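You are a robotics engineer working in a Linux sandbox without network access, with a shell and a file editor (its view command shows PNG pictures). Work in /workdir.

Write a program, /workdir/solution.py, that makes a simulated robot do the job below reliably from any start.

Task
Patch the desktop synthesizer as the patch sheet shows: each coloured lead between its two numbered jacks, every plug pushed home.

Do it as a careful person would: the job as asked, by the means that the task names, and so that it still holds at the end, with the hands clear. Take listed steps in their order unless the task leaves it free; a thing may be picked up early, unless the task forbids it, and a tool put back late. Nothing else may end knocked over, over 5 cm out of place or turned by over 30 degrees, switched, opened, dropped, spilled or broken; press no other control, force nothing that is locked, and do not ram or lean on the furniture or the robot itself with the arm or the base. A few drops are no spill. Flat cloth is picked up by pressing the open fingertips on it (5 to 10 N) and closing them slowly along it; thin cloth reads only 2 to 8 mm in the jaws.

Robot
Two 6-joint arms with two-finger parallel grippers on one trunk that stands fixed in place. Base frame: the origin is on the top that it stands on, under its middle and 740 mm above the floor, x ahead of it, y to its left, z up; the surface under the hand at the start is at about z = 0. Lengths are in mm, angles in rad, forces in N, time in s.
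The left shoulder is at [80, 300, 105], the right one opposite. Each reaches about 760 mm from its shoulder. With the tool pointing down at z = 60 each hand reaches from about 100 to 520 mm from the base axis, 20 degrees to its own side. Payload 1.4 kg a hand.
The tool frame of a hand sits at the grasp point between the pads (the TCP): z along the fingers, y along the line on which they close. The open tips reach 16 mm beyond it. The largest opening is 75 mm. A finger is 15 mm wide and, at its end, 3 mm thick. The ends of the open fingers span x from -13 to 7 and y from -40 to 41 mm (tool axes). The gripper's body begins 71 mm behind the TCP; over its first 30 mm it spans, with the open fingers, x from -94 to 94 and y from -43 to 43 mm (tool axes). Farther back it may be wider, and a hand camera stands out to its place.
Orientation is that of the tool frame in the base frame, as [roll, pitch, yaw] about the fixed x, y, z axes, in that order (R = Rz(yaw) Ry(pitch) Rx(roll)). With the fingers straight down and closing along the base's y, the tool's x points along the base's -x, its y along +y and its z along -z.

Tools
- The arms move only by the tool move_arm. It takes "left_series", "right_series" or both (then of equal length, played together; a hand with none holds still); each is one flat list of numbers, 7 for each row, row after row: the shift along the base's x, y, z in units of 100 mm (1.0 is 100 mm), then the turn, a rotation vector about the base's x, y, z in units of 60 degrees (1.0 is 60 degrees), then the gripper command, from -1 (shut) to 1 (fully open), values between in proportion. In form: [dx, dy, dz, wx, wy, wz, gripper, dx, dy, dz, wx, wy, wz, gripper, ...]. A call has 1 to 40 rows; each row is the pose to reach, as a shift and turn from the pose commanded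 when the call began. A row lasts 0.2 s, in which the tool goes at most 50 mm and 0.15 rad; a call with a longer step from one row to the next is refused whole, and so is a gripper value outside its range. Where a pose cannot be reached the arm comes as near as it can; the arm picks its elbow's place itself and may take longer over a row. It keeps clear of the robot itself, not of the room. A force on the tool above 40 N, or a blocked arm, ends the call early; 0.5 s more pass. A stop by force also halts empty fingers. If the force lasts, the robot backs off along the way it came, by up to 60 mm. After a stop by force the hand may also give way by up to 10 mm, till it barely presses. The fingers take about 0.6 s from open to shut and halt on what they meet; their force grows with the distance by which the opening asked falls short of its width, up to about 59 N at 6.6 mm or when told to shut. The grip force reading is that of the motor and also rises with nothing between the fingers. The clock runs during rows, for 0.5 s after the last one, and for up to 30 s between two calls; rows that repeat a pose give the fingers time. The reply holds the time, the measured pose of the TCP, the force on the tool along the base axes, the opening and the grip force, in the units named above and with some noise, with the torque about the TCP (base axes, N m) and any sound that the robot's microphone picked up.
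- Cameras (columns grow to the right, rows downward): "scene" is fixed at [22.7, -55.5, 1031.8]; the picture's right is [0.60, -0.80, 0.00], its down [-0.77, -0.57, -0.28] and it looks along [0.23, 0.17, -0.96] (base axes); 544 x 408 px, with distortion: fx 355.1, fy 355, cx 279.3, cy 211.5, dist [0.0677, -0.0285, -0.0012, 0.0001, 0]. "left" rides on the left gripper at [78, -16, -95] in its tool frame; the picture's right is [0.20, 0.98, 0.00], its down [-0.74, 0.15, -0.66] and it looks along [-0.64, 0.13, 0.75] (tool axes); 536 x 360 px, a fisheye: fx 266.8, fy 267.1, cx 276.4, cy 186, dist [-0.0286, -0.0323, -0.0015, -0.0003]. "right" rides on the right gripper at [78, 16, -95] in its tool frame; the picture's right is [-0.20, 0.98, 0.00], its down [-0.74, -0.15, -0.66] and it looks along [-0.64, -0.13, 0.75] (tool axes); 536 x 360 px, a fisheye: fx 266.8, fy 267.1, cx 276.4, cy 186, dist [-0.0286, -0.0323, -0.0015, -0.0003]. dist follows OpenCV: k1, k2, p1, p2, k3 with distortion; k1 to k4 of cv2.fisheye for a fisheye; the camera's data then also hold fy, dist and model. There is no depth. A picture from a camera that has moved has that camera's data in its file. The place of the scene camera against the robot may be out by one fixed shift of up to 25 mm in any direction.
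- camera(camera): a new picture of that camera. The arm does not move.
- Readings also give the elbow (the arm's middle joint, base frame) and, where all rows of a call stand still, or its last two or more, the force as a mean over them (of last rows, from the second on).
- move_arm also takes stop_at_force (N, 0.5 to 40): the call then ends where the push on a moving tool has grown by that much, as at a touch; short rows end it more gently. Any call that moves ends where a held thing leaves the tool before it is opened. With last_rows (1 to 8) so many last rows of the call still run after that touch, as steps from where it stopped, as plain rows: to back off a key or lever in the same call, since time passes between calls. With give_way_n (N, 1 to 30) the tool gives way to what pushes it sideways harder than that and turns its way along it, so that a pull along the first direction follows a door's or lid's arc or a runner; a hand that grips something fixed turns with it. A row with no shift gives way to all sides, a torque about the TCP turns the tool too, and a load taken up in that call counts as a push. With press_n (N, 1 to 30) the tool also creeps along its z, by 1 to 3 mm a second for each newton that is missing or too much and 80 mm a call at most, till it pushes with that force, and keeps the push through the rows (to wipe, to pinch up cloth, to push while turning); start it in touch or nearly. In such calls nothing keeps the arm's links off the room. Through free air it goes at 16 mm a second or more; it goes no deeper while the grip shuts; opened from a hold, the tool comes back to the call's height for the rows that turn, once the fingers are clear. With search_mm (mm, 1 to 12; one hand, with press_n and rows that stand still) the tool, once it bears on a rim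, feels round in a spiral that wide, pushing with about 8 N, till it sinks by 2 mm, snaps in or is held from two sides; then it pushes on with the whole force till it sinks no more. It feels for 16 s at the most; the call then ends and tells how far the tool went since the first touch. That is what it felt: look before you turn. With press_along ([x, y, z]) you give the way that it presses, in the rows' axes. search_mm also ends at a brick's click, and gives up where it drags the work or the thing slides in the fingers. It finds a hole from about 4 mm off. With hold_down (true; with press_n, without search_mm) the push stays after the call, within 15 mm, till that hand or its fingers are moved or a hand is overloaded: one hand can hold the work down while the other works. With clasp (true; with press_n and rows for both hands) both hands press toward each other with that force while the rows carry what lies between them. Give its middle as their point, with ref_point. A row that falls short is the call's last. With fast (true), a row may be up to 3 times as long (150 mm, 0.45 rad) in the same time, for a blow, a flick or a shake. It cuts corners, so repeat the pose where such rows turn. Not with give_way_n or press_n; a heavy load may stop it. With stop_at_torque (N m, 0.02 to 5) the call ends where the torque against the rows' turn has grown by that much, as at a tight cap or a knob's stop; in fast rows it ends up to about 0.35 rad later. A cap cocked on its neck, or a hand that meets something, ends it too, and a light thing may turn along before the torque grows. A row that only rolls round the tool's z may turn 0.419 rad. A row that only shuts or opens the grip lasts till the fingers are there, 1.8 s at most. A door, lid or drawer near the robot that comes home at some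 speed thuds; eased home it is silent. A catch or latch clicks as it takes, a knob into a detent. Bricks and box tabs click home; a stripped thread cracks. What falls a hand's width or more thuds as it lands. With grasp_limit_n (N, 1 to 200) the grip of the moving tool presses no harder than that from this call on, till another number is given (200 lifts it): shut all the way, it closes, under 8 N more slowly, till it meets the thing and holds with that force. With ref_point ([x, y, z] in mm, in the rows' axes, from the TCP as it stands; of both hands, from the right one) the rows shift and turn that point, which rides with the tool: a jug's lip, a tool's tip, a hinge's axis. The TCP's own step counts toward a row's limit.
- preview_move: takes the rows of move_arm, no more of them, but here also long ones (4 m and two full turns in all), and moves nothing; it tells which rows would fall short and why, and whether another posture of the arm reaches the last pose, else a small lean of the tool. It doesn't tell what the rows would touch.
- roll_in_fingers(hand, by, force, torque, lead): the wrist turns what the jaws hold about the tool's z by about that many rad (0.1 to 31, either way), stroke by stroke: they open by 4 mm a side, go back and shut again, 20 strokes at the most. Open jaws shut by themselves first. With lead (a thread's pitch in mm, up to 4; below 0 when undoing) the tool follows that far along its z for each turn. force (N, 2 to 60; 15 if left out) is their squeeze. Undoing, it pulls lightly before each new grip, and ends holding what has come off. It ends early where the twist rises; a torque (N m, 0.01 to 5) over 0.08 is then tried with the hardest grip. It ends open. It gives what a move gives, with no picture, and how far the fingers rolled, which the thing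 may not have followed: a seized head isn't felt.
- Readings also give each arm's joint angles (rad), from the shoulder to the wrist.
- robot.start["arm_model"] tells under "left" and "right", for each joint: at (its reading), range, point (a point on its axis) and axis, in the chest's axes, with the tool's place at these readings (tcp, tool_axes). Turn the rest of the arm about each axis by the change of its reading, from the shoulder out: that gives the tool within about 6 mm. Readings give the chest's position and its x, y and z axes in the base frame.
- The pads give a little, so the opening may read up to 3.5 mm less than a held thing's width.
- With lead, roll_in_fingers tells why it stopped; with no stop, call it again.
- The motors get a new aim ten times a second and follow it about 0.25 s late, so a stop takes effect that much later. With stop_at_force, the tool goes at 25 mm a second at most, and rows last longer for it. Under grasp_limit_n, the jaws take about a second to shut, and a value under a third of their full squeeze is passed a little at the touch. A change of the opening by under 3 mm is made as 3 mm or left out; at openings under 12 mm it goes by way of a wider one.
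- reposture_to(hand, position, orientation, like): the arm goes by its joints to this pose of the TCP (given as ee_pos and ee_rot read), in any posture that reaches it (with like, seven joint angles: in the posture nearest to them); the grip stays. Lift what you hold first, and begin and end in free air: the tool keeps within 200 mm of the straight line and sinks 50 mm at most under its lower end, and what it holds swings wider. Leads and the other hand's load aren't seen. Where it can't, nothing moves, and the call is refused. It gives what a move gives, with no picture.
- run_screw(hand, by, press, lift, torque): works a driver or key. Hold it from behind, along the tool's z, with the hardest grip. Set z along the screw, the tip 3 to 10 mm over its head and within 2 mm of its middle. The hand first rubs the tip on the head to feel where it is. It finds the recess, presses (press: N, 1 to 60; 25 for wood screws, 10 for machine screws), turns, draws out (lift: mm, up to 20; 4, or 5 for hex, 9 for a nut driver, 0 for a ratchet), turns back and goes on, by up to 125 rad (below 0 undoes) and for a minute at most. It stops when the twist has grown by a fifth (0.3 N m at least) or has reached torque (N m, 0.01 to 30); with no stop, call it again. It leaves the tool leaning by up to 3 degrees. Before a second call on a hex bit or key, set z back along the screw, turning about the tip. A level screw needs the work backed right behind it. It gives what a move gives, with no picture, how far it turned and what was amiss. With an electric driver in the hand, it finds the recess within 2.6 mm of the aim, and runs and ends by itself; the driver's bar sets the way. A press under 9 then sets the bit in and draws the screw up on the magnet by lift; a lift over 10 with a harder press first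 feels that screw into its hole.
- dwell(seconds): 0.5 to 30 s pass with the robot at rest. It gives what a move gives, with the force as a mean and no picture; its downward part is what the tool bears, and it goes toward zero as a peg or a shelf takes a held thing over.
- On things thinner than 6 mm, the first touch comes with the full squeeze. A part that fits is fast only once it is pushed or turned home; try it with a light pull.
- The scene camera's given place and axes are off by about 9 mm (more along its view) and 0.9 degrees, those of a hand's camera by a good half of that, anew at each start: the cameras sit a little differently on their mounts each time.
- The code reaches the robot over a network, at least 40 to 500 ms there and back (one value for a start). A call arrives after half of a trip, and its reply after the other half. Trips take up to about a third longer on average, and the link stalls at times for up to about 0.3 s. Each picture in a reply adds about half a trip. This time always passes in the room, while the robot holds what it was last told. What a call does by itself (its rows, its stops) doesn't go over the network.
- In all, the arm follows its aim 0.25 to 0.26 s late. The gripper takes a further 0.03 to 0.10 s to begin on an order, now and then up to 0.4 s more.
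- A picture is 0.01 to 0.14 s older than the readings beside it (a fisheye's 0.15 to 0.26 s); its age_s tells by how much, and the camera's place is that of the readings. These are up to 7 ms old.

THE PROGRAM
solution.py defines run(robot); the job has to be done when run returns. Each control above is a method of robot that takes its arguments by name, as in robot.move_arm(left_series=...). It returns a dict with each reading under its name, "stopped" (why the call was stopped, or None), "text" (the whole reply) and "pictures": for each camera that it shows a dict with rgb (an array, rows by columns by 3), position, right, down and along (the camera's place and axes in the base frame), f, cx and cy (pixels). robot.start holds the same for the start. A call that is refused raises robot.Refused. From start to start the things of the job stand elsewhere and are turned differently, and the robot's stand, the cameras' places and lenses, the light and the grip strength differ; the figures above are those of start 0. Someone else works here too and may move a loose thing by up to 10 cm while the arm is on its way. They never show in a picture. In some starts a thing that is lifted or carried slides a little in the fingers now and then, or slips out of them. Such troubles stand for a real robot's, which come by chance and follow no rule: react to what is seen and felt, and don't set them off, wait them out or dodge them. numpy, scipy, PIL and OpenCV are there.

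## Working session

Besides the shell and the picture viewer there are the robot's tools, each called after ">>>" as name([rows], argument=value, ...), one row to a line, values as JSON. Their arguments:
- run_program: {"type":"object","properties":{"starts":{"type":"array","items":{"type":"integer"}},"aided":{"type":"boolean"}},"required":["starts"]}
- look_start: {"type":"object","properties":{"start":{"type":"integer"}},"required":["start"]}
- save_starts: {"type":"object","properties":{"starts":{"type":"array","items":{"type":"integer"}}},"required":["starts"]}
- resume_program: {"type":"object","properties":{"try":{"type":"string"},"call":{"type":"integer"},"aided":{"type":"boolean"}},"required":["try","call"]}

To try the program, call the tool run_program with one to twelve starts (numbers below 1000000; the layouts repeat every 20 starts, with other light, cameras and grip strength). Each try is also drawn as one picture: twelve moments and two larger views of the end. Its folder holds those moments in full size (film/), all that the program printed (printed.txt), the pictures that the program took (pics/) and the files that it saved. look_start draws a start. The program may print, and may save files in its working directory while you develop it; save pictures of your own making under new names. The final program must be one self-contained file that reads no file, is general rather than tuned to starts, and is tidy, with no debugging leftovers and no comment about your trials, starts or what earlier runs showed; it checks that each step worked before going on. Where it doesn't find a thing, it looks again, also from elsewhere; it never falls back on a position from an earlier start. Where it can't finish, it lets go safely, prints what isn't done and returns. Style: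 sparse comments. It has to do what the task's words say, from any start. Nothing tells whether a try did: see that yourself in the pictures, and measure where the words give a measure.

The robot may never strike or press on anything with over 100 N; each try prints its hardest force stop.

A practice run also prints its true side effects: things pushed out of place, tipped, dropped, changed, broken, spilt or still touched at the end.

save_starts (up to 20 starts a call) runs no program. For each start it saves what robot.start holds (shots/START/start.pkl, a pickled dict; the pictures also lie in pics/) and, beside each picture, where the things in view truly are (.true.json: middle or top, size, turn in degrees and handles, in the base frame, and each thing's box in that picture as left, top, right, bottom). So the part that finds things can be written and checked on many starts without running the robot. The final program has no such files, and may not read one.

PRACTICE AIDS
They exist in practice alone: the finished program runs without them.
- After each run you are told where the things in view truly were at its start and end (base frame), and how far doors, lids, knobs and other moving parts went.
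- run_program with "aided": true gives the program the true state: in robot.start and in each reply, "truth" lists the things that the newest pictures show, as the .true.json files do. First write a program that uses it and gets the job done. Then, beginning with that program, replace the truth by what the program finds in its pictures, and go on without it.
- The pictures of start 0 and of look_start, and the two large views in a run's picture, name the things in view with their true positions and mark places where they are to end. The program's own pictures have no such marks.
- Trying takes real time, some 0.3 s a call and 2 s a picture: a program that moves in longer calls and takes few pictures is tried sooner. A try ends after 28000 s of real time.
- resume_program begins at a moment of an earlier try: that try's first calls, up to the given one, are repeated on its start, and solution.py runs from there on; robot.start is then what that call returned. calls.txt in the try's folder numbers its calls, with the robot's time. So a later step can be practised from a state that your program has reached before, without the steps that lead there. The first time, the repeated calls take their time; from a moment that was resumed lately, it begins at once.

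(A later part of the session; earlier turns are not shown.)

View /workdir/v/m.png

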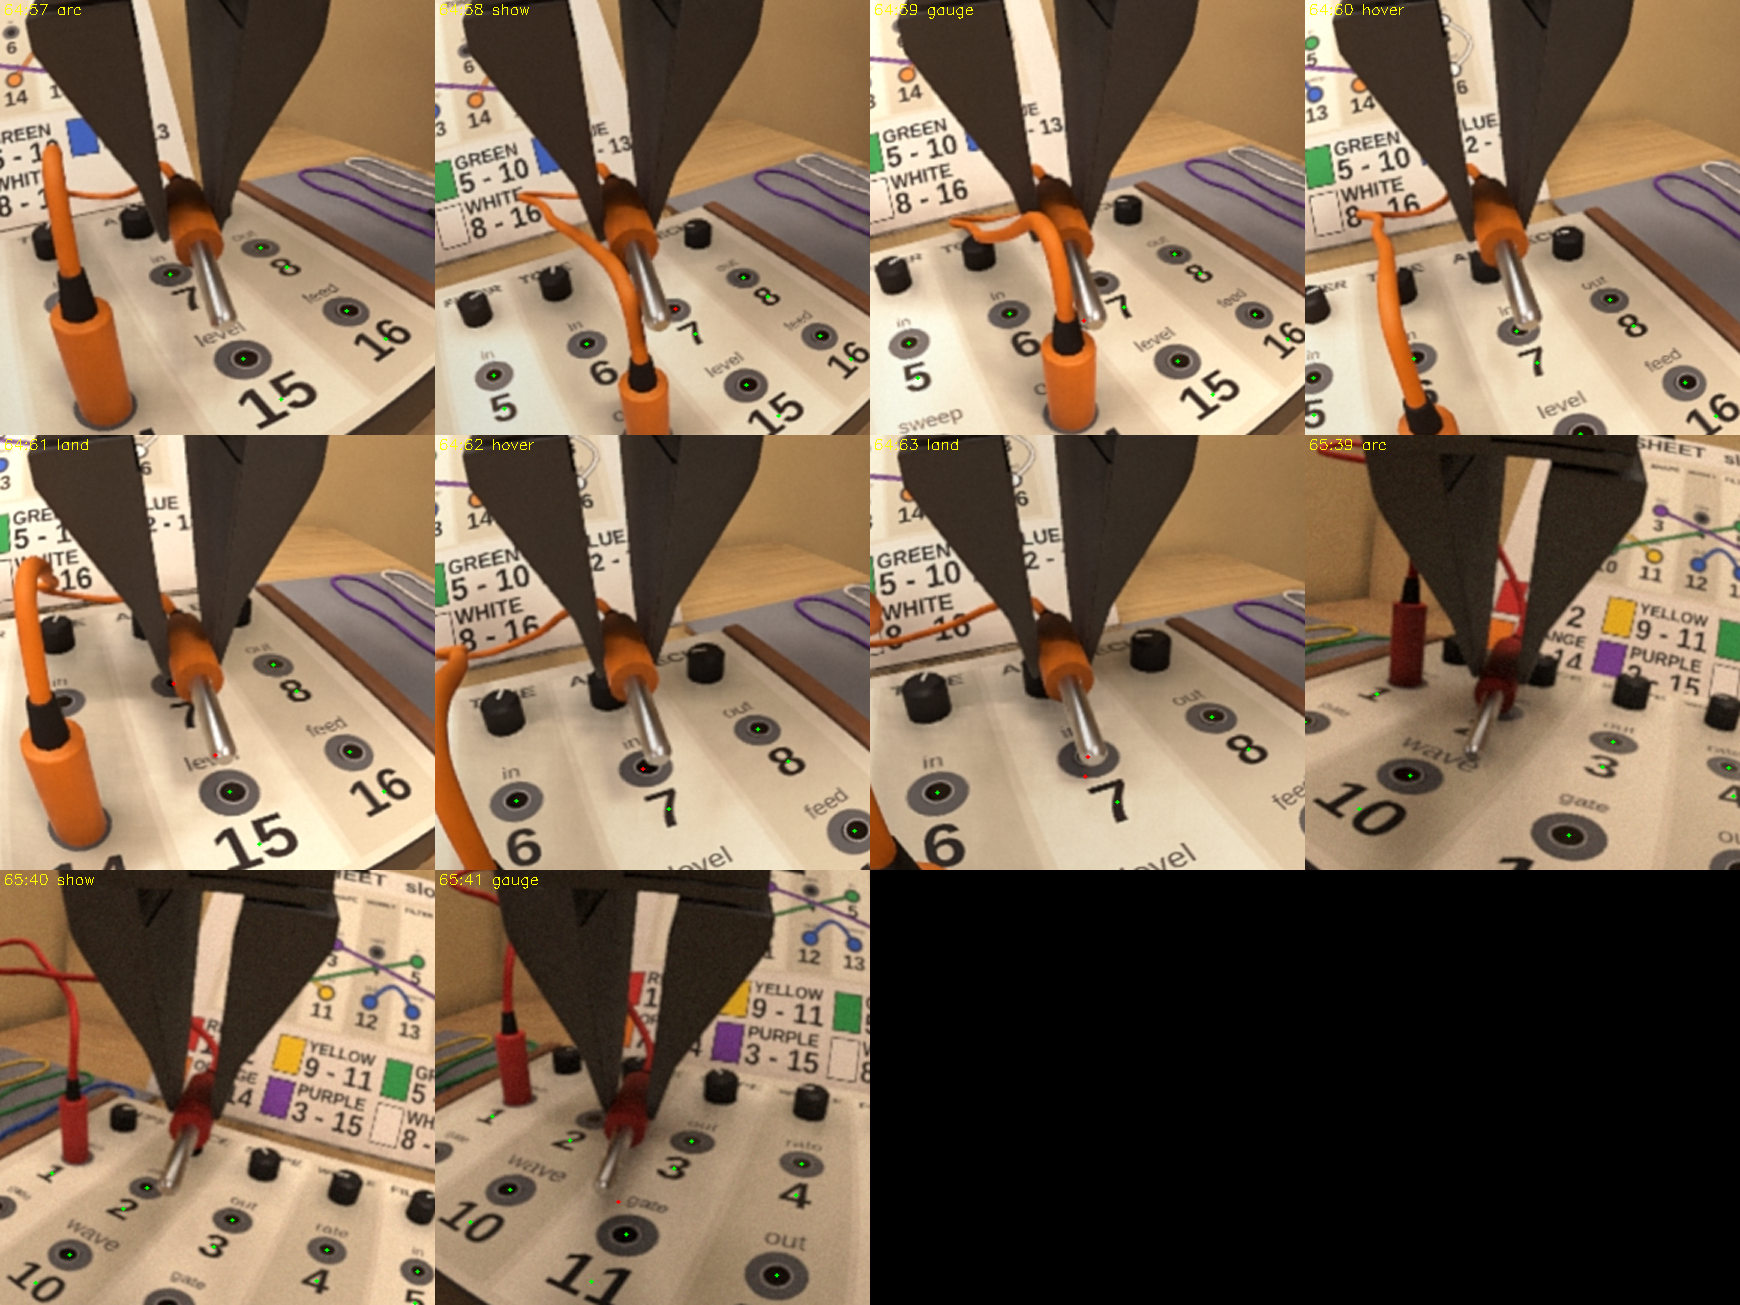

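>>> run_program(starts=[111,112,113,114,115,116,117,118,119,120,121,122], aided=true)

```text
start 111: the program ran to its end; ended at 1051 s after 700 calls; force stops 1, the hardest at 40 N; side effects: none; picture: runs/027_start111/film.png
truly, at the start (base frame, mm): red patch lead middle [374.0, 365.0, 11.0]; red patch plug middle [210.0, 375.0, 15.0], turned 90.0 degrees; red patch plug middle [285.0, 349.0, 15.0], turned 90.0 degrees; yellow patch lead middle [374.0, 307.0, 11.0]; yellow patch plug middle [210.0, 317.0, 15.0], turned 90.0 degrees; yellow patch plug middle [285.0, 291.0, 15.0], turned 90.0 degrees; green patch lead middle [374.0, 249.0, 11.0]; green patch plug middle [210.0, 259.0, 15.0], turned 90.0 degrees; green patch plug middle [285.0, 233.0, 15.0], turned 90.0 degrees; blue patch lead middle [374.0, 191.0, 11.0]; blue patch plug middle [210.0, 201.0, 15.0], turned 90.0 degrees; blue patch plug middle [285.0, 175.0, 15.0], turned 90.0 degrees; orange patch lead middle [374.0, -295.0, 11.0]; orange patch plug middle [210.0, -285.0, 15.0], turned 90.0 degrees; orange patch plug middle [285.0, -311.0, 15.0], turned 90.0 degrees; purple patch lead middle [374.0, -365.0, 11.0]
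truly, at the end (base frame, mm): red patch lead middle [334.0, 132.0, 137.0]; red patch plug middle [297.0, 57.0, 56.0], turned 61.0 degrees; red patch plug middle [297.0, 99.0, 56.0], turned 97.0 degrees; yellow patch lead middle [268.0, 112.0, 145.0]; yellow patch plug middle [243.0, 15.0, 56.0], turned 97.0 degrees; yellow patch plug middle [243.0, 99.0, 56.0], turned 115.0 degrees; green patch lead middle [306.0, 46.0, 126.0]; green patch plug middle [297.0, -69.0, 56.0], turned 98.0 degrees; green patch plug middle [243.0, 57.0, 56.0], turned 98.0 degrees; blue patch lead middle [287.0, -7.0, 131.0]; blue patch plug middle [243.0, -69.0, 56.0], turned 151.0 degrees; blue patch plug middle [243.0, -27.0, 56.0], turned 120.0 degrees; orange patch lead middle [373.0, -295.0, 11.0]; orange patch plug middle [210.0, -285.0, 15.0], turned 90.0 degrees; orange patch plug middle [283.0, -309.0, 15.0], turned 88.0 degrees; purple patch lead middle [321.0, -63.0, 131.0]
[482] SETBACK purple 3 injected show
[679] SETBACK blue 13 injected show
[704] SETBACK blue 13 its plug lies out of reach
Not done: the orange lead is not home in jack 7
Not done: the orange lead is not home in jack 14
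Not done: the white lead is not home in jack 8
Not done: the white lead is not home in jack 16

start 112: the program ran to its end; ended at 1055 s after 828 calls; force stops 0; side effects: none; picture: runs/027_start112/film.png
truly, at the start (base frame, mm): red patch lead middle [424.0, 365.0, 11.0]; red patch plug middle [260.0, 375.0, 15.0], turned 90.0 degrees; red patch plug middle [335.0, 349.0, 15.0], turned 90.0 degrees; yellow patch lead middle [424.0, 307.0, 11.0]; yellow patch plug middle [260.0, 317.0, 15.0], turned 90.0 degrees; yellow patch plug middle [335.0, 291.0, 15.0], turned 90.0 degrees; green patch lead middle [424.0, 249.0, 11.0]; green patch plug middle [260.0, 259.0, 15.0], turned 90.0 degrees; green patch plug middle [335.0, 233.0, 15.0], turned 90.0 degrees; blue patch lead middle [424.0, 191.0, 11.0]; blue patch plug middle [260.0, 201.0, 15.0], turned 90.0 degrees; blue patch plug middle [335.0, 175.0, 15.0], turned 90.0 degrees; orange patch lead middle [424.0, -295.0, 11.0]; orange patch plug middle [260.0, -285.0, 15.0], turned 90.0 degrees; orange patch plug middle [335.0, -311.0, 15.0], turned 90.0 degrees; purple patch lead middle [424.0, -365.0, 11.0]
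truly, at the end (base frame, mm): red patch lead middle [387.0, 133.0, 136.0]; red patch plug middle [349.0, 57.0, 56.0], turned 60.0 degrees; red patch plug middle [350.0, 99.0, 56.0], turned 95.0 degrees; yellow patch lead middle [319.0, 110.0, 148.0]; yellow patch plug middle [295.0, 16.0, 56.0], turned 78.0 degrees; yellow patch plug middle [296.0, 100.0, 56.0], turned 114.0 degrees; green patch lead middle [358.0, 49.0, 126.0]; green patch plug middle [348.0, -69.0, 56.0], turned 99.0 degrees; green patch plug middle [295.0, 58.0, 56.0], turned 95.0 degrees; blue patch lead middle [340.0, -5.0, 131.0]; blue patch plug middle [294.0, -68.0, 56.0], turned 149.0 degrees; blue patch plug middle [295.0, -26.0, 56.0], turned 108.0 degrees; orange patch lead middle [424.0, -295.0, 11.0]; orange patch plug middle [260.0, -285.0, 15.0], turned 90.0 degrees; orange patch plug middle [335.0, -311.0, 15.0], turned 90.0 degrees; purple patch lead middle [371.0, -63.0, 134.0]
[426] SETBACK purple 3 injected show
[604] SETBACK blue 13 the grasp missed
[624] SETBACK blue 13 the grasp missed
[657] SETBACK blue 13 injected show
[679] SETBACK blue 13 its plug lies awkwardly
[766] SETBACK blue 13 its plug lies awkwardly
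Not done: the orange lead is not home in jack 7
Not done: the orange lead is not home in jack 14
Not done: the white lead is not home in jack 8
Not done: the white lead is not home in jack 16

start 113: the program ran to its end; ended at 1210 s after 986 calls; force stops 2, the hardest at 40 N; side effects: none; picture: runs/027_start113/film.png
truly, at the start (base frame, mm): red patch lead middle [374.0, 515.0, 11.0]; red patch plug middle [210.0, 525.0, 15.0], turned 90.0 degrees; red patch plug middle [285.0, 499.0, 15.0], turned 90.0 degrees; yellow patch lead middle [374.0, 457.0, 11.0]; yellow patch plug middle [210.0, 467.0, 15.0], turned 90.0 degrees; yellow patch plug middle [285.0, 441.0, 15.0], turned 90.0 degrees; green patch lead middle [374.0, 399.0, 11.0]; green patch plug middle [210.0, 409.0, 15.0], turned 90.0 degrees; green patch plug middle [285.0, 383.0, 15.0], turned 90.0 degrees; blue patch lead middle [374.0, 341.0, 11.0]; blue patch plug middle [210.0, 351.0, 15.0], turned 90.0 degrees; blue patch plug middle [285.0, 325.0, 15.0], turned 90.0 degrees; orange patch lead middle [370.0, -170.0, 11.0]; orange patch plug middle [206.0, -162.0, 15.0], turned 91.0 degrees; orange patch plug middle [281.0, -187.0, 15.0], turned 91.0 degrees; purple patch lead middle [371.0, -240.0, 11.0]
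truly, at the end (base frame, mm): red patch lead middle [336.0, 282.0, 133.0]; red patch plug middle [299.0, 207.0, 56.0], turned 59.0 degrees; red patch plug middle [300.0, 249.0, 56.0], turned 97.0 degrees; yellow patch lead middle [262.0, 235.0, 102.0]; yellow patch plug middle [307.0, 365.0, 19.0], turned 6.0 degrees; yellow patch plug middle [246.0, 249.0, 56.0], turned 111.0 degrees; green patch lead middle [305.0, 195.0, 124.0]; green patch plug middle [298.0, 81.0, 56.0], turned 102.0 degrees; green patch plug middle [245.0, 207.0, 56.0], turned 94.0 degrees; blue patch lead middle [254.0, 121.0, 95.0]; blue patch plug middle [244.0, 81.0, 56.0], turned -34.0 degrees; blue patch plug middle [245.0, 123.0, 56.0], turned 97.0 degrees; orange patch lead middle [370.0, -169.0, 11.0]; orange patch plug middle [206.0, -153.0, 15.0], turned 84.0 degrees; orange patch plug middle [282.0, -183.0, 15.0], turned 87.0 degrees; purple patch lead middle [278.0, 108.0, 92.0]
[503] SETBACK purple 3 the pin did not find the jack's mouth
[669] SETBACK blue 13 injected carry
[697] SETBACK blue 13 its plug is not where it seemed
[730] SETBACK blue 13 its plug was not found
[815] SETBACK blue 13 the grasp missed
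[959] SETBACK yellow 11 the grasp missed
[993] SETBACK yellow 11 injected front
[1009] SETBACK yellow 11 its plug lies awkwardly
[1079] SETBACK yellow 11 forced
[1173] SETBACK yellow 11 its plug lies out of reach
Not done: the orange lead is not home in jack 7
Not done: the orange lead is not home in jack 14
Not done: the white lead is not home in jack 8
Not done: the white lead is not home in jack 16
Not done: the yellow lead is not home in jack 11

start 114: the program ran to its end; ended at 1238 s after 724 calls; force stops 0; side effects: none; picture: runs/027_start114/film.png
truly, at the start (base frame, mm): red patch lead middle [363.0, 413.0, 11.0]; red patch plug middle [199.0, 425.0, 15.0], turned 89.0 degrees; red patch plug middle [274.0, 399.0, 15.0], turned 89.0 degrees; yellow patch lead middle [362.0, 356.0, 11.0]; yellow patch plug middle [198.0, 367.0, 15.0], turned 89.0 degrees; yellow patch plug middle [273.0, 341.0, 15.0], turned 89.0 degrees; green patch lead middle [362.0, 297.0, 11.0]; green patch plug middle [198.0, 309.0, 15.0], turned 89.0 degrees; green patch plug middle [273.0, 283.0, 15.0], turned 89.0 degrees; blue patch lead middle [361.0, 240.0, 11.0]; blue patch plug middle [197.0, 251.0, 15.0], turned 89.0 degrees; blue patch plug middle [272.0, 225.0, 15.0], turned 89.0 degrees; orange patch lead middle [374.0, -245.0, 11.0]; orange patch plug middle [210.0, -235.0, 15.0], turned 90.0 degrees; orange patch plug middle [285.0, -261.0, 15.0], turned 90.0 degrees; purple patch lead middle [374.0, -315.0, 11.0]
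truly, at the end (base frame, mm): red patch lead middle [333.0, 186.0, 133.0]; red patch plug middle [297.0, 107.0, 56.0], turned 61.0 degrees; red patch plug middle [297.0, 149.0, 56.0], turned 97.0 degrees; yellow patch lead middle [273.0, 163.0, 140.0]; yellow patch plug middle [243.0, 65.0, 56.0], turned 114.0 degrees; yellow patch plug middle [243.0, 149.0, 56.0], turned 114.0 degrees; green patch lead middle [306.0, 98.0, 124.0]; green patch plug middle [297.0, -19.0, 56.0], turned 99.0 degrees; green patch plug middle [243.0, 107.0, 56.0], turned 98.0 degrees; blue patch lead middle [288.0, 50.0, 129.0]; blue patch plug middle [243.0, -19.0, 56.0], turned 168.0 degrees; blue patch plug middle [243.0, 23.0, 56.0], turned 121.0 degrees; orange patch lead middle [374.0, -245.0, 11.0]; orange patch plug middle [210.0, -235.0, 15.0], turned 90.0 degrees; orange patch plug middle [285.0, -261.0, 15.0], turned 90.0 degrees; purple patch lead middle [322.0, -13.0, 131.0]
[561] SETBACK purple 3 injected show
[811] SETBACK blue 13 injected show
[840] SETBACK blue 13 its plug lies out of reach
[954] SETBACK blue 13 the grasp missed
Not done: the orange lead is not home in jack 7
Not done: the orange lead is not home in jack 14
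Not done: the white lead is not home in jack 8
Not done: the white lead is not home in jack 16

start 115: the program ran to its end; ended at 1497 s after 954 calls; force stops 0; side effects: none; picture: runs/027_start115/film.png
truly, at the start (base frame, mm): red patch lead middle [374.0, 415.0, 11.0]; red patch plug middle [210.0, 425.0, 15.0], turned 90.0 degrees; red patch plug middle [285.0, 399.0, 15.0], turned 90.0 degrees; yellow patch lead middle [374.0, 357.0, 11.0]; yellow patch plug middle [210.0, 367.0, 15.0], turned 90.0 degrees; yellow patch plug middle [285.0, 341.0, 15.0], turned 90.0 degrees; green patch lead middle [374.0, 299.0, 11.0]; green patch plug middle [210.0, 309.0, 15.0], turned 90.0 degrees; green patch plug middle [285.0, 283.0, 15.0], turned 90.0 degrees; blue patch lead middle [374.0, 241.0, 11.0]; blue patch plug middle [210.0, 251.0, 15.0], turned 90.0 degrees; blue patch plug middle [285.0, 225.0, 15.0], turned 90.0 degrees; orange patch lead middle [374.0, -245.0, 11.0]; orange patch plug middle [210.0, -235.0, 15.0], turned 90.0 degrees; orange patch plug middle [285.0, -261.0, 15.0], turned 90.0 degrees; purple patch lead middle [374.0, -315.0, 11.0]
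truly, at the end (base frame, mm): red patch lead middle [331.0, 183.0, 138.0]; red patch plug middle [297.0, 107.0, 56.0], turned 63.0 degrees; red patch plug middle [297.0, 149.0, 56.0], turned 113.0 degrees; yellow patch lead middle [229.0, 109.0, 81.0]; yellow patch plug middle [243.0, 65.0, 56.0], turned -42.0 degrees; yellow patch plug middle [243.0, 149.0, 56.0], turned 18.0 degrees; green patch lead middle [304.0, 96.0, 128.0]; green patch plug middle [297.0, -19.0, 56.0], turned 101.0 degrees; green patch plug middle [243.0, 107.0, 56.0], turned 115.0 degrees; blue patch lead middle [274.0, 65.0, 127.0]; blue patch plug middle [243.0, -19.0, 56.0], turned 168.0 degrees; blue patch plug middle [243.0, 23.0, 56.0], turned 121.0 degrees; orange patch lead middle [373.0, -245.0, 11.0]; orange patch plug middle [210.0, -235.0, 15.0], turned 90.0 degrees; orange patch plug middle [282.0, -259.0, 15.0], turned 89.0 degrees; purple patch lead middle [305.0, -9.0, 149.0]
[670] SETBACK blue 13 injected front
[686] SETBACK blue 13 forced
[958] SETBACK yellow 11 injected show
[977] SETBACK yellow 11 its plug lies awkwardly
[1092] SETBACK yellow 11 its plug was not found
[1203] SETBACK yellow 9 the plug was drawn out
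[1276] SETBACK yellow 9 the pin did not find the jack's mouth
Not done: the orange lead is not home in jack 7
Not done: the orange lead is not home in jack 14
Not done: the white lead is not home in jack 8
Not done: the white lead is not home in jack 16

start 116: the program ran to its end; ended at 1085 s after 830 calls; force stops 1, the hardest at 40 N; side effects: none; picture: runs/027_start116/film.png
truly, at the start (base frame, mm): red patch lead middle [374.0, 365.0, 11.0]; red patch plug middle [210.0, 375.0, 15.0], turned 90.0 degrees; red patch plug middle [285.0, 349.0, 15.0], turned 90.0 degrees; yellow patch lead middle [374.0, 307.0, 11.0]; yellow patch plug middle [210.0, 317.0, 15.0], turned 90.0 degrees; yellow patch plug middle [285.0, 291.0, 15.0], turned 90.0 degrees; green patch lead middle [374.0, 249.0, 11.0]; green patch plug middle [210.0, 259.0, 15.0], turned 90.0 degrees; green patch plug middle [285.0, 233.0, 15.0], turned 90.0 degrees; blue patch lead middle [374.0, 191.0, 11.0]; blue patch plug middle [210.0, 201.0, 15.0], turned 90.0 degrees; blue patch plug middle [285.0, 175.0, 15.0], turned 90.0 degrees; orange patch lead middle [374.0, -295.0, 11.0]; orange patch plug middle [210.0, -285.0, 15.0], turned 90.0 degrees; orange patch plug middle [285.0, -311.0, 15.0], turned 90.0 degrees; purple patch lead middle [374.0, -365.0, 11.0]
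truly, at the end (base frame, mm): red patch lead middle [325.0, 128.0, 146.0]; red patch plug middle [297.0, 57.0, 56.0], turned 59.0 degrees; red patch plug middle [297.0, 99.0, 56.0], turned 96.0 degrees; yellow patch lead middle [279.0, 112.0, 104.0]; yellow patch plug middle [243.0, 15.0, 56.0], turned 97.0 degrees; yellow patch plug middle [243.0, 99.0, 56.0], turned 118.0 degrees; green patch lead middle [302.0, 48.0, 131.0]; green patch plug middle [297.0, -69.0, 57.0], turned 117.0 degrees; green patch plug middle [243.0, 57.0, 56.0], turned 96.0 degrees; blue patch lead middle [278.0, 2.0, 134.0]; blue patch plug middle [243.0, -69.0, 56.0], turned -125.0 degrees; blue patch plug middle [243.0, -27.0, 56.0], turned 118.0 degrees; orange patch lead middle [372.0, -295.0, 11.0]; orange patch plug middle [210.0, -285.0, 15.0], turned 90.0 degrees; orange patch plug middle [281.0, -307.0, 15.0], turned 89.0 degrees; purple patch lead middle [311.0, -60.0, 145.0]
[576] SETBACK blue 13 injected front
[594] SETBACK blue 13 forced
[681] SETBACK blue 13 the grasp missed
[702] SETBACK blue 13 the grasp missed
[725] SETBACK blue 13 the grasp missed
[748] SETBACK blue 13 the grasp missed
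[770] SETBACK blue 13 the grasp missed
[922] SETBACK yellow 11 injected show
[926] SETBACK yellow 11 its plug lies awkwardly
Not done: the orange lead is not home in jack 7
Not done: the orange lead is not home in jack 14
Not done: the white lead is not home in jack 8
Not done: the white lead is not home in jack 16

start 117: the program ran to its end; ended at 1176 s after 826 calls; force stops 1, the hardest at 40 N; side effects: none; picture: runs/027_start117/film.png
truly, at the start (base frame, mm): red patch lead middle [374.0, 415.0, 11.0]; red patch plug middle [210.0, 425.0, 15.0], turned 90.0 degrees; red patch plug middle [285.0, 399.0, 15.0], turned 90.0 degrees; yellow patch lead middle [374.0, 357.0, 11.0]; yellow patch plug middle [210.0, 367.0, 15.0], turned 90.0 degrees; yellow patch plug middle [285.0, 341.0, 15.0], turned 90.0 degrees; green patch lead middle [374.0, 299.0, 11.0]; green patch plug middle [210.0, 309.0, 15.0], turned 90.0 degrees; green patch plug middle [285.0, 283.0, 15.0], turned 90.0 degrees; blue patch lead middle [374.0, 241.0, 11.0]; blue patch plug middle [210.0, 251.0, 15.0], turned 90.0 degrees; blue patch plug middle [285.0, 225.0, 15.0], turned 90.0 degrees; orange patch lead middle [374.0, -245.0, 11.0]; orange patch plug middle [210.0, -235.0, 15.0], turned 90.0 degrees; orange patch plug middle [285.0, -261.0, 15.0], turned 90.0 degrees; purple patch lead middle [374.0, -315.0, 11.0]
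truly, at the end (base frame, mm): red patch lead middle [326.0, 171.0, 138.0]; red patch plug middle [297.0, 107.0, 56.0], turned 60.0 degrees; red patch plug middle [297.0, 149.0, 56.0], turned 95.0 degrees; yellow patch lead middle [281.0, 143.0, 129.0]; yellow patch plug middle [243.0, 65.0, 56.0], turned -47.0 degrees; yellow patch plug middle [243.0, 149.0, 56.0], turned -49.0 degrees; green patch lead middle [303.0, 96.0, 132.0]; green patch plug middle [297.0, -19.0, 56.0], turned 115.0 degrees; green patch plug middle [243.0, 107.0, 56.0], turned 94.0 degrees; blue patch lead middle [269.0, 61.0, 134.0]; blue patch plug middle [243.0, -19.0, 56.0], turned 96.0 degrees; blue patch plug middle [243.0, 23.0, 56.0], turned 115.0 degrees; orange patch lead middle [374.0, -245.0, 11.0]; orange patch plug middle [210.0, -235.0, 15.0], turned 90.0 degrees; orange patch plug middle [285.0, -261.0, 15.0], turned 90.0 degrees; purple patch lead middle [305.0, -7.0, 151.0]
[645] SETBACK blue 13 injected carry
[820] SETBACK yellow 11 injected front
[835] SETBACK yellow 11 forced
[955] SETBACK yellow 9 the pin did not find the jack's mouth
Not done: the orange lead is not home in jack 7
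Not done: the orange lead is not home in jack 14
Not done: the white lead is not home in jack 8
Not done: the white lead is not home in jack 16

start 118: the program ran to its end; ended at 1249 s after 935 calls; force stops 0; side effects: none; picture: runs/027_start118/film.png
truly, at the start (base frame, mm): red patch lead middle [374.0, 415.0, 11.0]; red patch plug middle [210.0, 425.0, 15.0], turned 90.0 degrees; red patch plug middle [285.0, 399.0, 15.0], turned 90.0 degrees; yellow patch lead middle [374.0, 357.0, 11.0]; yellow patch plug middle [210.0, 367.0, 15.0], turned 90.0 degrees; yellow patch plug middle [285.0, 341.0, 15.0], turned 90.0 degrees; green patch lead middle [374.0, 299.0, 11.0]; green patch plug middle [210.0, 309.0, 15.0], turned 90.0 degrees; green patch plug middle [285.0, 283.0, 15.0], turned 90.0 degrees; blue patch lead middle [374.0, 241.0, 11.0]; blue patch plug middle [210.0, 251.0, 15.0], turned 90.0 degrees; blue patch plug middle [285.0, 225.0, 15.0], turned 90.0 degrees; orange patch lead middle [374.0, -245.0, 11.0]; orange patch plug middle [210.0, -235.0, 15.0], turned 90.0 degrees; orange patch plug middle [285.0, -261.0, 15.0], turned 90.0 degrees; purple patch lead middle [374.0, -315.0, 11.0]
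truly, at the end (base frame, mm): red patch lead middle [336.0, 182.0, 136.0]; red patch plug middle [297.0, 107.0, 56.0], turned 79.0 degrees; red patch plug middle [297.0, 149.0, 56.0], turned 96.0 degrees; yellow patch lead middle [276.0, 160.0, 102.0]; yellow patch plug middle [243.0, 65.0, 56.0], turned 95.0 degrees; yellow patch plug middle [243.0, 149.0, 56.0], turned 102.0 degrees; green patch lead middle [303.0, 99.0, 128.0]; green patch plug middle [297.0, -19.0, 56.0], turned 119.0 degrees; green patch plug middle [243.0, 107.0, 56.0], turned 114.0 degrees; blue patch lead middle [208.0, 3.0, 93.0]; blue patch plug middle [243.0, 23.0, 56.0], turned -94.0 degrees; blue patch plug middle [243.0, -19.0, 56.0], turned 176.0 degrees; orange patch lead middle [374.0, -245.0, 11.0]; orange patch plug middle [210.0, -235.0, 15.0], turned 90.0 degrees; orange patch plug middle [285.0, -260.0, 15.0], turned 89.0 degrees; purple patch lead middle [306.0, -9.0, 149.0]
[577] SETBACK blue 13 injected front
[590] SETBACK blue 13 forced
[688] SETBACK blue 12 the pin did not find the jack's mouth
[777] SETBACK blue 13 its plug lies awkwardly
[1071] SETBACK yellow 11 injected show
[1085] SETBACK yellow 11 its plug lies awkwardly
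Not done: the orange lead is not home in jack 7
Not done: the orange lead is not home in jack 14
Not done: the white lead is not home in jack 8
Not done: the white lead is not home in jack 16

start 119: the program ran to its end; ended at 955 s after 692 calls; force stops 0; side effects: none; picture: runs/027_start119/film.png
truly, at the start (base frame, mm): red patch lead middle [374.0, 415.0, 11.0]; red patch plug middle [210.0, 425.0, 15.0], turned 90.0 degrees; red patch plug middle [285.0, 399.0, 15.0], turned 90.0 degrees; yellow patch lead middle [374.0, 357.0, 11.0]; yellow patch plug middle [210.0, 367.0, 15.0], turned 90.0 degrees; yellow patch plug middle [285.0, 341.0, 15.0], turned 90.0 degrees; green patch lead middle [374.0, 299.0, 11.0]; green patch plug middle [210.0, 309.0, 15.0], turned 90.0 degrees; green patch plug middle [285.0, 283.0, 15.0], turned 90.0 degrees; blue patch lead middle [374.0, 241.0, 11.0]; blue patch plug middle [210.0, 251.0, 15.0], turned 90.0 degrees; blue patch plug middle [285.0, 225.0, 15.0], turned 90.0 degrees; orange patch lead middle [374.0, -245.0, 11.0]; orange patch plug middle [210.0, -235.0, 15.0], turned 90.0 degrees; orange patch plug middle [285.0, -261.0, 15.0], turned 90.0 degrees; purple patch lead middle [374.0, -315.0, 11.0]
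truly, at the end (base frame, mm): red patch lead middle [328.0, 168.0, 140.0]; red patch plug middle [297.0, 107.0, 56.0], turned 59.0 degrees; red patch plug middle [297.0, 149.0, 56.0], turned 95.0 degrees; yellow patch lead middle [263.0, 161.0, 140.0]; yellow patch plug middle [243.0, 65.0, 57.0], turned 96.0 degrees; yellow patch plug middle [243.0, 149.0, 56.0], turned 96.0 degrees; green patch lead middle [305.0, 93.0, 132.0]; green patch plug middle [297.0, -19.0, 56.0], turned 83.0 degrees; green patch plug middle [243.0, 107.0, 56.0], turned 96.0 degrees; blue patch lead middle [248.0, 32.0, 94.0]; blue patch plug middle [243.0, -19.0, 56.0], turned -12.0 degrees; blue patch plug middle [243.0, 23.0, 56.0], turned 117.0 degrees; orange patch lead middle [374.0, -245.0, 11.0]; orange patch plug middle [210.0, -235.0, 15.0], turned 90.0 degrees; orange patch plug middle [285.0, -261.0, 15.0], turned 90.0 degrees; purple patch lead middle [318.0, -12.0, 136.0]
[451] SETBACK purple 3 injected show
[627] SETBACK blue 13 injected show
[652] SETBACK blue 13 its plug lies out of reach
Not done: the orange lead is not home in jack 7
Not done: the orange lead is not home in jack 14
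Not done: the white lead is not home in jack 8
Not done: the white lead is not home in jack 16

start 120: the program ran to its end; ended at 965 s after 733 calls; force stops 0; side effects: none; picture: runs/027_start120/film.png
truly, at the start (base frame, mm): red patch lead middle [424.0, 465.0, 11.0]; red patch plug middle [260.0, 475.0, 15.0], turned 90.0 degrees; red patch plug middle [335.0, 449.0, 15.0], turned 90.0 degrees; yellow patch lead middle [424.0, 407.0, 11.0]; yellow patch plug middle [260.0, 417.0, 15.0], turned 90.0 degrees; yellow patch plug middle [335.0, 391.0, 15.0], turned 90.0 degrees; green patch lead middle [424.0, 349.0, 11.0]; green patch plug middle [260.0, 359.0, 15.0], turned 90.0 degrees; green patch plug middle [335.0, 333.0, 15.0], turned 90.0 degrees; blue patch lead middle [424.0, 291.0, 11.0]; blue patch plug middle [260.0, 301.0, 15.0], turned 90.0 degrees; blue patch plug middle [335.0, 275.0, 15.0], turned 90.0 degrees; orange patch lead middle [424.0, -195.0, 11.0]; orange patch plug middle [260.0, -185.0, 15.0], turned 90.0 degrees; orange patch plug middle [335.0, -211.0, 15.0], turned 90.0 degrees; purple patch lead middle [424.0, -265.0, 11.0]
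truly, at the end (base frame, mm): red patch lead middle [379.0, 234.0, 137.0]; red patch plug middle [347.0, 157.0, 56.0], turned 61.0 degrees; red patch plug middle [347.0, 199.0, 56.0], turned 116.0 degrees; yellow patch lead middle [318.0, 212.0, 146.0]; yellow patch plug middle [293.0, 115.0, 56.0], turned 114.0 degrees; yellow patch plug middle [293.0, 199.0, 56.0], turned 108.0 degrees; green patch lead middle [353.0, 148.0, 128.0]; green patch plug middle [347.0, 31.0, 56.0], turned 98.0 degrees; green patch plug middle [293.0, 157.0, 56.0], turned 114.0 degrees; blue patch lead middle [324.0, 108.0, 134.0]; blue patch plug middle [293.0, 31.0, 57.0], turned 69.0 degrees; blue patch plug middle [293.0, 73.0, 56.0], turned 113.0 degrees; orange patch lead middle [424.0, -195.0, 11.0]; orange patch plug middle [260.0, -185.0, 15.0], turned 90.0 degrees; orange patch plug middle [335.0, -211.0, 15.0], turned 90.0 degrees; purple patch lead middle [322.0, 5.0, 77.0]
[440] SETBACK purple 3 injected show
[466] SETBACK purple 3 the grasp missed
[482] SETBACK purple 3 its plug lies awkwardly
[733] SETBACK blue 13 injected show
Not done: the orange lead is not home in jack 7
Not done: the orange lead is not home in jack 14
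Not done: the white lead is not home in jack 8
Not done: the white lead is not home in jack 16

start 121: the program ran to its end; ended at 1235 s after 925 calls; force stops 1, the hardest at 40 N; side effects: none; picture: runs/027_start121/film.png
truly, at the start (base frame, mm): red patch lead middle [374.0, 415.0, 11.0]; red patch plug middle [210.0, 425.0, 15.0], turned 90.0 degrees; red patch plug middle [285.0, 399.0, 15.0], turned 90.0 degrees; yellow patch lead middle [374.0, 357.0, 11.0]; yellow patch plug middle [210.0, 367.0, 15.0], turned 90.0 degrees; yellow patch plug middle [285.0, 341.0, 15.0], turned 90.0 degrees; green patch lead middle [374.0, 299.0, 11.0]; green patch plug middle [210.0, 309.0, 15.0], turned 90.0 degrees; green patch plug middle [285.0, 283.0, 15.0], turned 90.0 degrees; blue patch lead middle [374.0, 241.0, 11.0]; blue patch plug middle [210.0, 251.0, 15.0], turned 90.0 degrees; blue patch plug middle [285.0, 225.0, 15.0], turned 90.0 degrees; orange patch lead middle [374.0, -245.0, 11.0]; orange patch plug middle [210.0, -235.0, 15.0], turned 90.0 degrees; orange patch plug middle [285.0, -261.0, 15.0], turned 90.0 degrees; purple patch lead middle [374.0, -315.0, 11.0]
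truly, at the end (base frame, mm): red patch lead middle [337.0, 153.0, 157.0]; red patch plug middle [297.0, 107.0, 56.0], turned 43.0 degrees; red patch plug middle [297.0, 149.0, 56.0], turned 112.0 degrees; yellow patch lead middle [282.0, 152.0, 91.0]; yellow patch plug middle [243.0, 65.0, 56.0], turned -82.0 degrees; yellow patch plug middle [243.0, 149.0, 56.0], turned 99.0 degrees; green patch lead middle [302.0, 100.0, 126.0]; green patch plug middle [297.0, -19.0, 56.0], turned 115.0 degrees; green patch plug middle [243.0, 107.0, 56.0], turned 114.0 degrees; blue patch lead middle [283.0, 69.0, 120.0]; blue patch plug middle [243.0, -19.0, 56.0], turned 140.0 degrees; blue patch plug middle [243.0, 23.0, 56.0], turned 120.0 degrees; orange patch lead middle [374.0, -245.0, 11.0]; orange patch plug middle [210.0, -235.0, 15.0], turned 90.0 degrees; orange patch plug middle [285.0, -261.0, 15.0], turned 90.0 degrees; purple patch lead middle [310.0, -10.0, 146.0]
[584] SETBACK blue 13 injected carry
[597] SETBACK blue 13 its plug lies awkwardly
[1056] SETBACK yellow 11 injected front
[1070] SETBACK yellow 11 forced
Not done: the orange lead is not home in jack 7
Not done: the orange lead is not home in jack 14
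Not done: the white lead is not home in jack 8
Not done: the white lead is not home in jack 16

start 122: the program ran to its end; ended at 1506 s after 923 calls; force stops 0; side effects: none; picture: runs/027_start122/film.png
truly, at the start (base frame, mm): red patch lead middle [367.0, 516.0, 11.0]; red patch plug middle [203.0, 524.0, 15.0], turned 91.0 degrees; red patch plug middle [278.0, 499.0, 15.0], turned 91.0 degrees; yellow patch lead middle [368.0, 458.0, 11.0]; yellow patch plug middle [204.0, 466.0, 15.0], turned 91.0 degrees; yellow patch plug middle [279.0, 441.0, 15.0], turned 91.0 degrees; green patch lead middle [369.0, 400.0, 11.0]; green patch plug middle [204.0, 408.0, 15.0], turned 91.0 degrees; green patch plug middle [280.0, 383.0, 15.0], turned 91.0 degrees; blue patch lead middle [369.0, 343.0, 11.0]; blue patch plug middle [205.0, 350.0, 15.0], turned 91.0 degrees; blue patch plug middle [281.0, 325.0, 15.0], turned 91.0 degrees; orange patch lead middle [374.0, -145.0, 11.0]; orange patch plug middle [210.0, -135.0, 15.0], turned 90.0 degrees; orange patch plug middle [285.0, -161.0, 15.0], turned 90.0 degrees; purple patch lead middle [374.0, -215.0, 11.0]
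truly, at the end (base frame, mm): red patch lead middle [315.0, 269.0, 128.0]; red patch plug middle [297.0, 207.0, 56.0], turned 57.0 degrees; red patch plug middle [297.0, 249.0, 56.0], turned 100.0 degrees; yellow patch lead middle [283.0, 255.0, 109.0]; yellow patch plug middle [243.0, 165.0, 56.0], turned 24.0 degrees; yellow patch plug middle [243.0, 249.0, 56.0], turned 96.0 degrees; green patch lead middle [301.0, 200.0, 127.0]; green patch plug middle [297.0, 81.0, 56.0], turned 81.0 degrees; green patch plug middle [243.0, 207.0, 56.0], turned 91.0 degrees; blue patch lead middle [273.0, 164.0, 123.0]; blue patch plug middle [243.0, 81.0, 56.0], turned 81.0 degrees; blue patch plug middle [243.0, 123.0, 56.0], turned 24.0 degrees; orange patch lead middle [373.0, -145.0, 11.0]; orange patch plug middle [210.0, -135.0, 15.0], turned 90.0 degrees; orange patch plug middle [284.0, -160.0, 15.0], turned 89.0 degrees; purple patch lead middle [316.0, 89.0, 140.0]
[738] SETBACK blue 13 injected front
[774] SETBACK blue 13 its plug was not found
[893] SETBACK blue 12 the pin did not find the jack's mouth
[913] SETBACK blue 12 forced
[955] SETBACK blue 12 its plug lies out of reach
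[1066] SETBACK blue 13 the grasp missed
[1093] SETBACK blue 13 the grasp missed
[1293] SETBACK yellow 11 injected show
[1313] SETBACK yellow 11 its plug lies awkwardly
Not done: the orange lead is not home in jack 7
Not done: the orange lead is not home in jack 14
Not done: the white lead is not home in jack 8
Not done: the white lead is not home in jack 16
```

```bash
cd /workdir; ls; wc -l p1_core.py p2_vision.py p3_job.py; tail -30 dbg.py
```

```text
__pycache__
a1.py
a2.py
a3.py
a4.py
a5.py
a6.py
build.py
cl.py
dbg.py
dips.py
dp.py
final_023.py
fk.py
fp.py
hk.py
kin.py
ld.py
lg.sh
lib.py
lint.py
m1.py
m2.py
m3.py
mont.py
mvd.py
off.py
old_p1_018.py
old_p1_019.py
old_p1_021.py
old_p1_022.py
old_p1_023.py
old_p1_024.py
old_p1_025.py
old_p1_026.py
old_p2_017.py
old_p2_018.py
old_p2_019.py
old_p2_021.py
old_p2_022.py
old_p2_023.py
old_p2_024.py
old_p2_025.py
old_p2_026.py
old_p3_013.py
old_p3_014.py
old_p3_017.py
old_p3_018.py
old_p3_019.py
old_p3_021.py
old_p3_022.py
old_p3_023.py
old_p3_024.py
old_p3_025.py
old_p3_026.py
p1_core.py
p2_vision.py
p3_job.py
pics
pk.py
runs
s3.py
sc.py
sets.pkl
sh.py
shots
show.py
solution.py
sp.py
src.py
start0
t1.py
t_ins.py
t_let.py
t_see.py
tl.py
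tr.py
tri.py
tri2.py
v
wd.py
x1.py
x2.py
x3.py
z.py
zz.py
  358 p1_core.py
  470 p2_vision.py
  950 p3_job.py
 1778 total
        t=r['truth']; t=t['things'] if isinstance(t,dict) else t
        log('   truth',[(x['name'][:3],x['centre'],x.get('tilt')) for x in t if 'plug' in x['name']])

def begin(robot):
    global VARIANT,WAY
    WAY=int(robot.start['pictures']['right']['rgb'][::7,::7].sum())%2
    VARIANT=int(robot.start['pictures']['left']['rgb'][::7,::7].sum())%3; log('variant',VARIANT)
def trace(e,S):
    import traceback
    if not isinstance(e,S): log('TRACE',traceback.format_exc())

FORCE={}; SKIP=(); PLAN={}; DONE=set()
def inject(P,arm,load,jack,G):
    kind=PLAN.get((jack,VARIANT))
    if kind is None or jack in DONE or not P.anchors(load.colour,jack): return
    DONE.add(jack); g=lambda n:G[n]; D=g('DEG'); FAILS[0]-=1
    if kind=='show': P.present(arm,load,jack)
    else:
        way=P.way_out(arm); start=way[0] if way else arm.pose
        arm.go(*way,arm.raised(start,150-start[2,3]),*P.before_panel(arm,213,120),*P.before_panel(arm,110,120))
        if kind=='front':
            for r in (150,170,190,210,230):
                pose=g('frame')(g('pointing')(-60*D,-15*D),np.array([60+r*np.cos(55*D),300-r*np.sin(55*D),25]))
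                if g('out_of')(arm.panel,pose[:3,3])[0]<-105 and arm.reaches(g('shifted')(pose,[0,0,60]),pose):
                    arm.go(g('shifted')(pose,[0,0,60]),pose); break
            FORCE[load.colour]=1
    P.load=None; arm.grip(26); arm.rise(170)
    raise g('Setback')('injected '+kind)
SKIP=('white','orange'); CAP=(9,1450)
PLAN={(13,0):'show',(13,1):'front',(13,2):'carry',(11,1):'show',(11,2):'front',(3,0):'show'}
```

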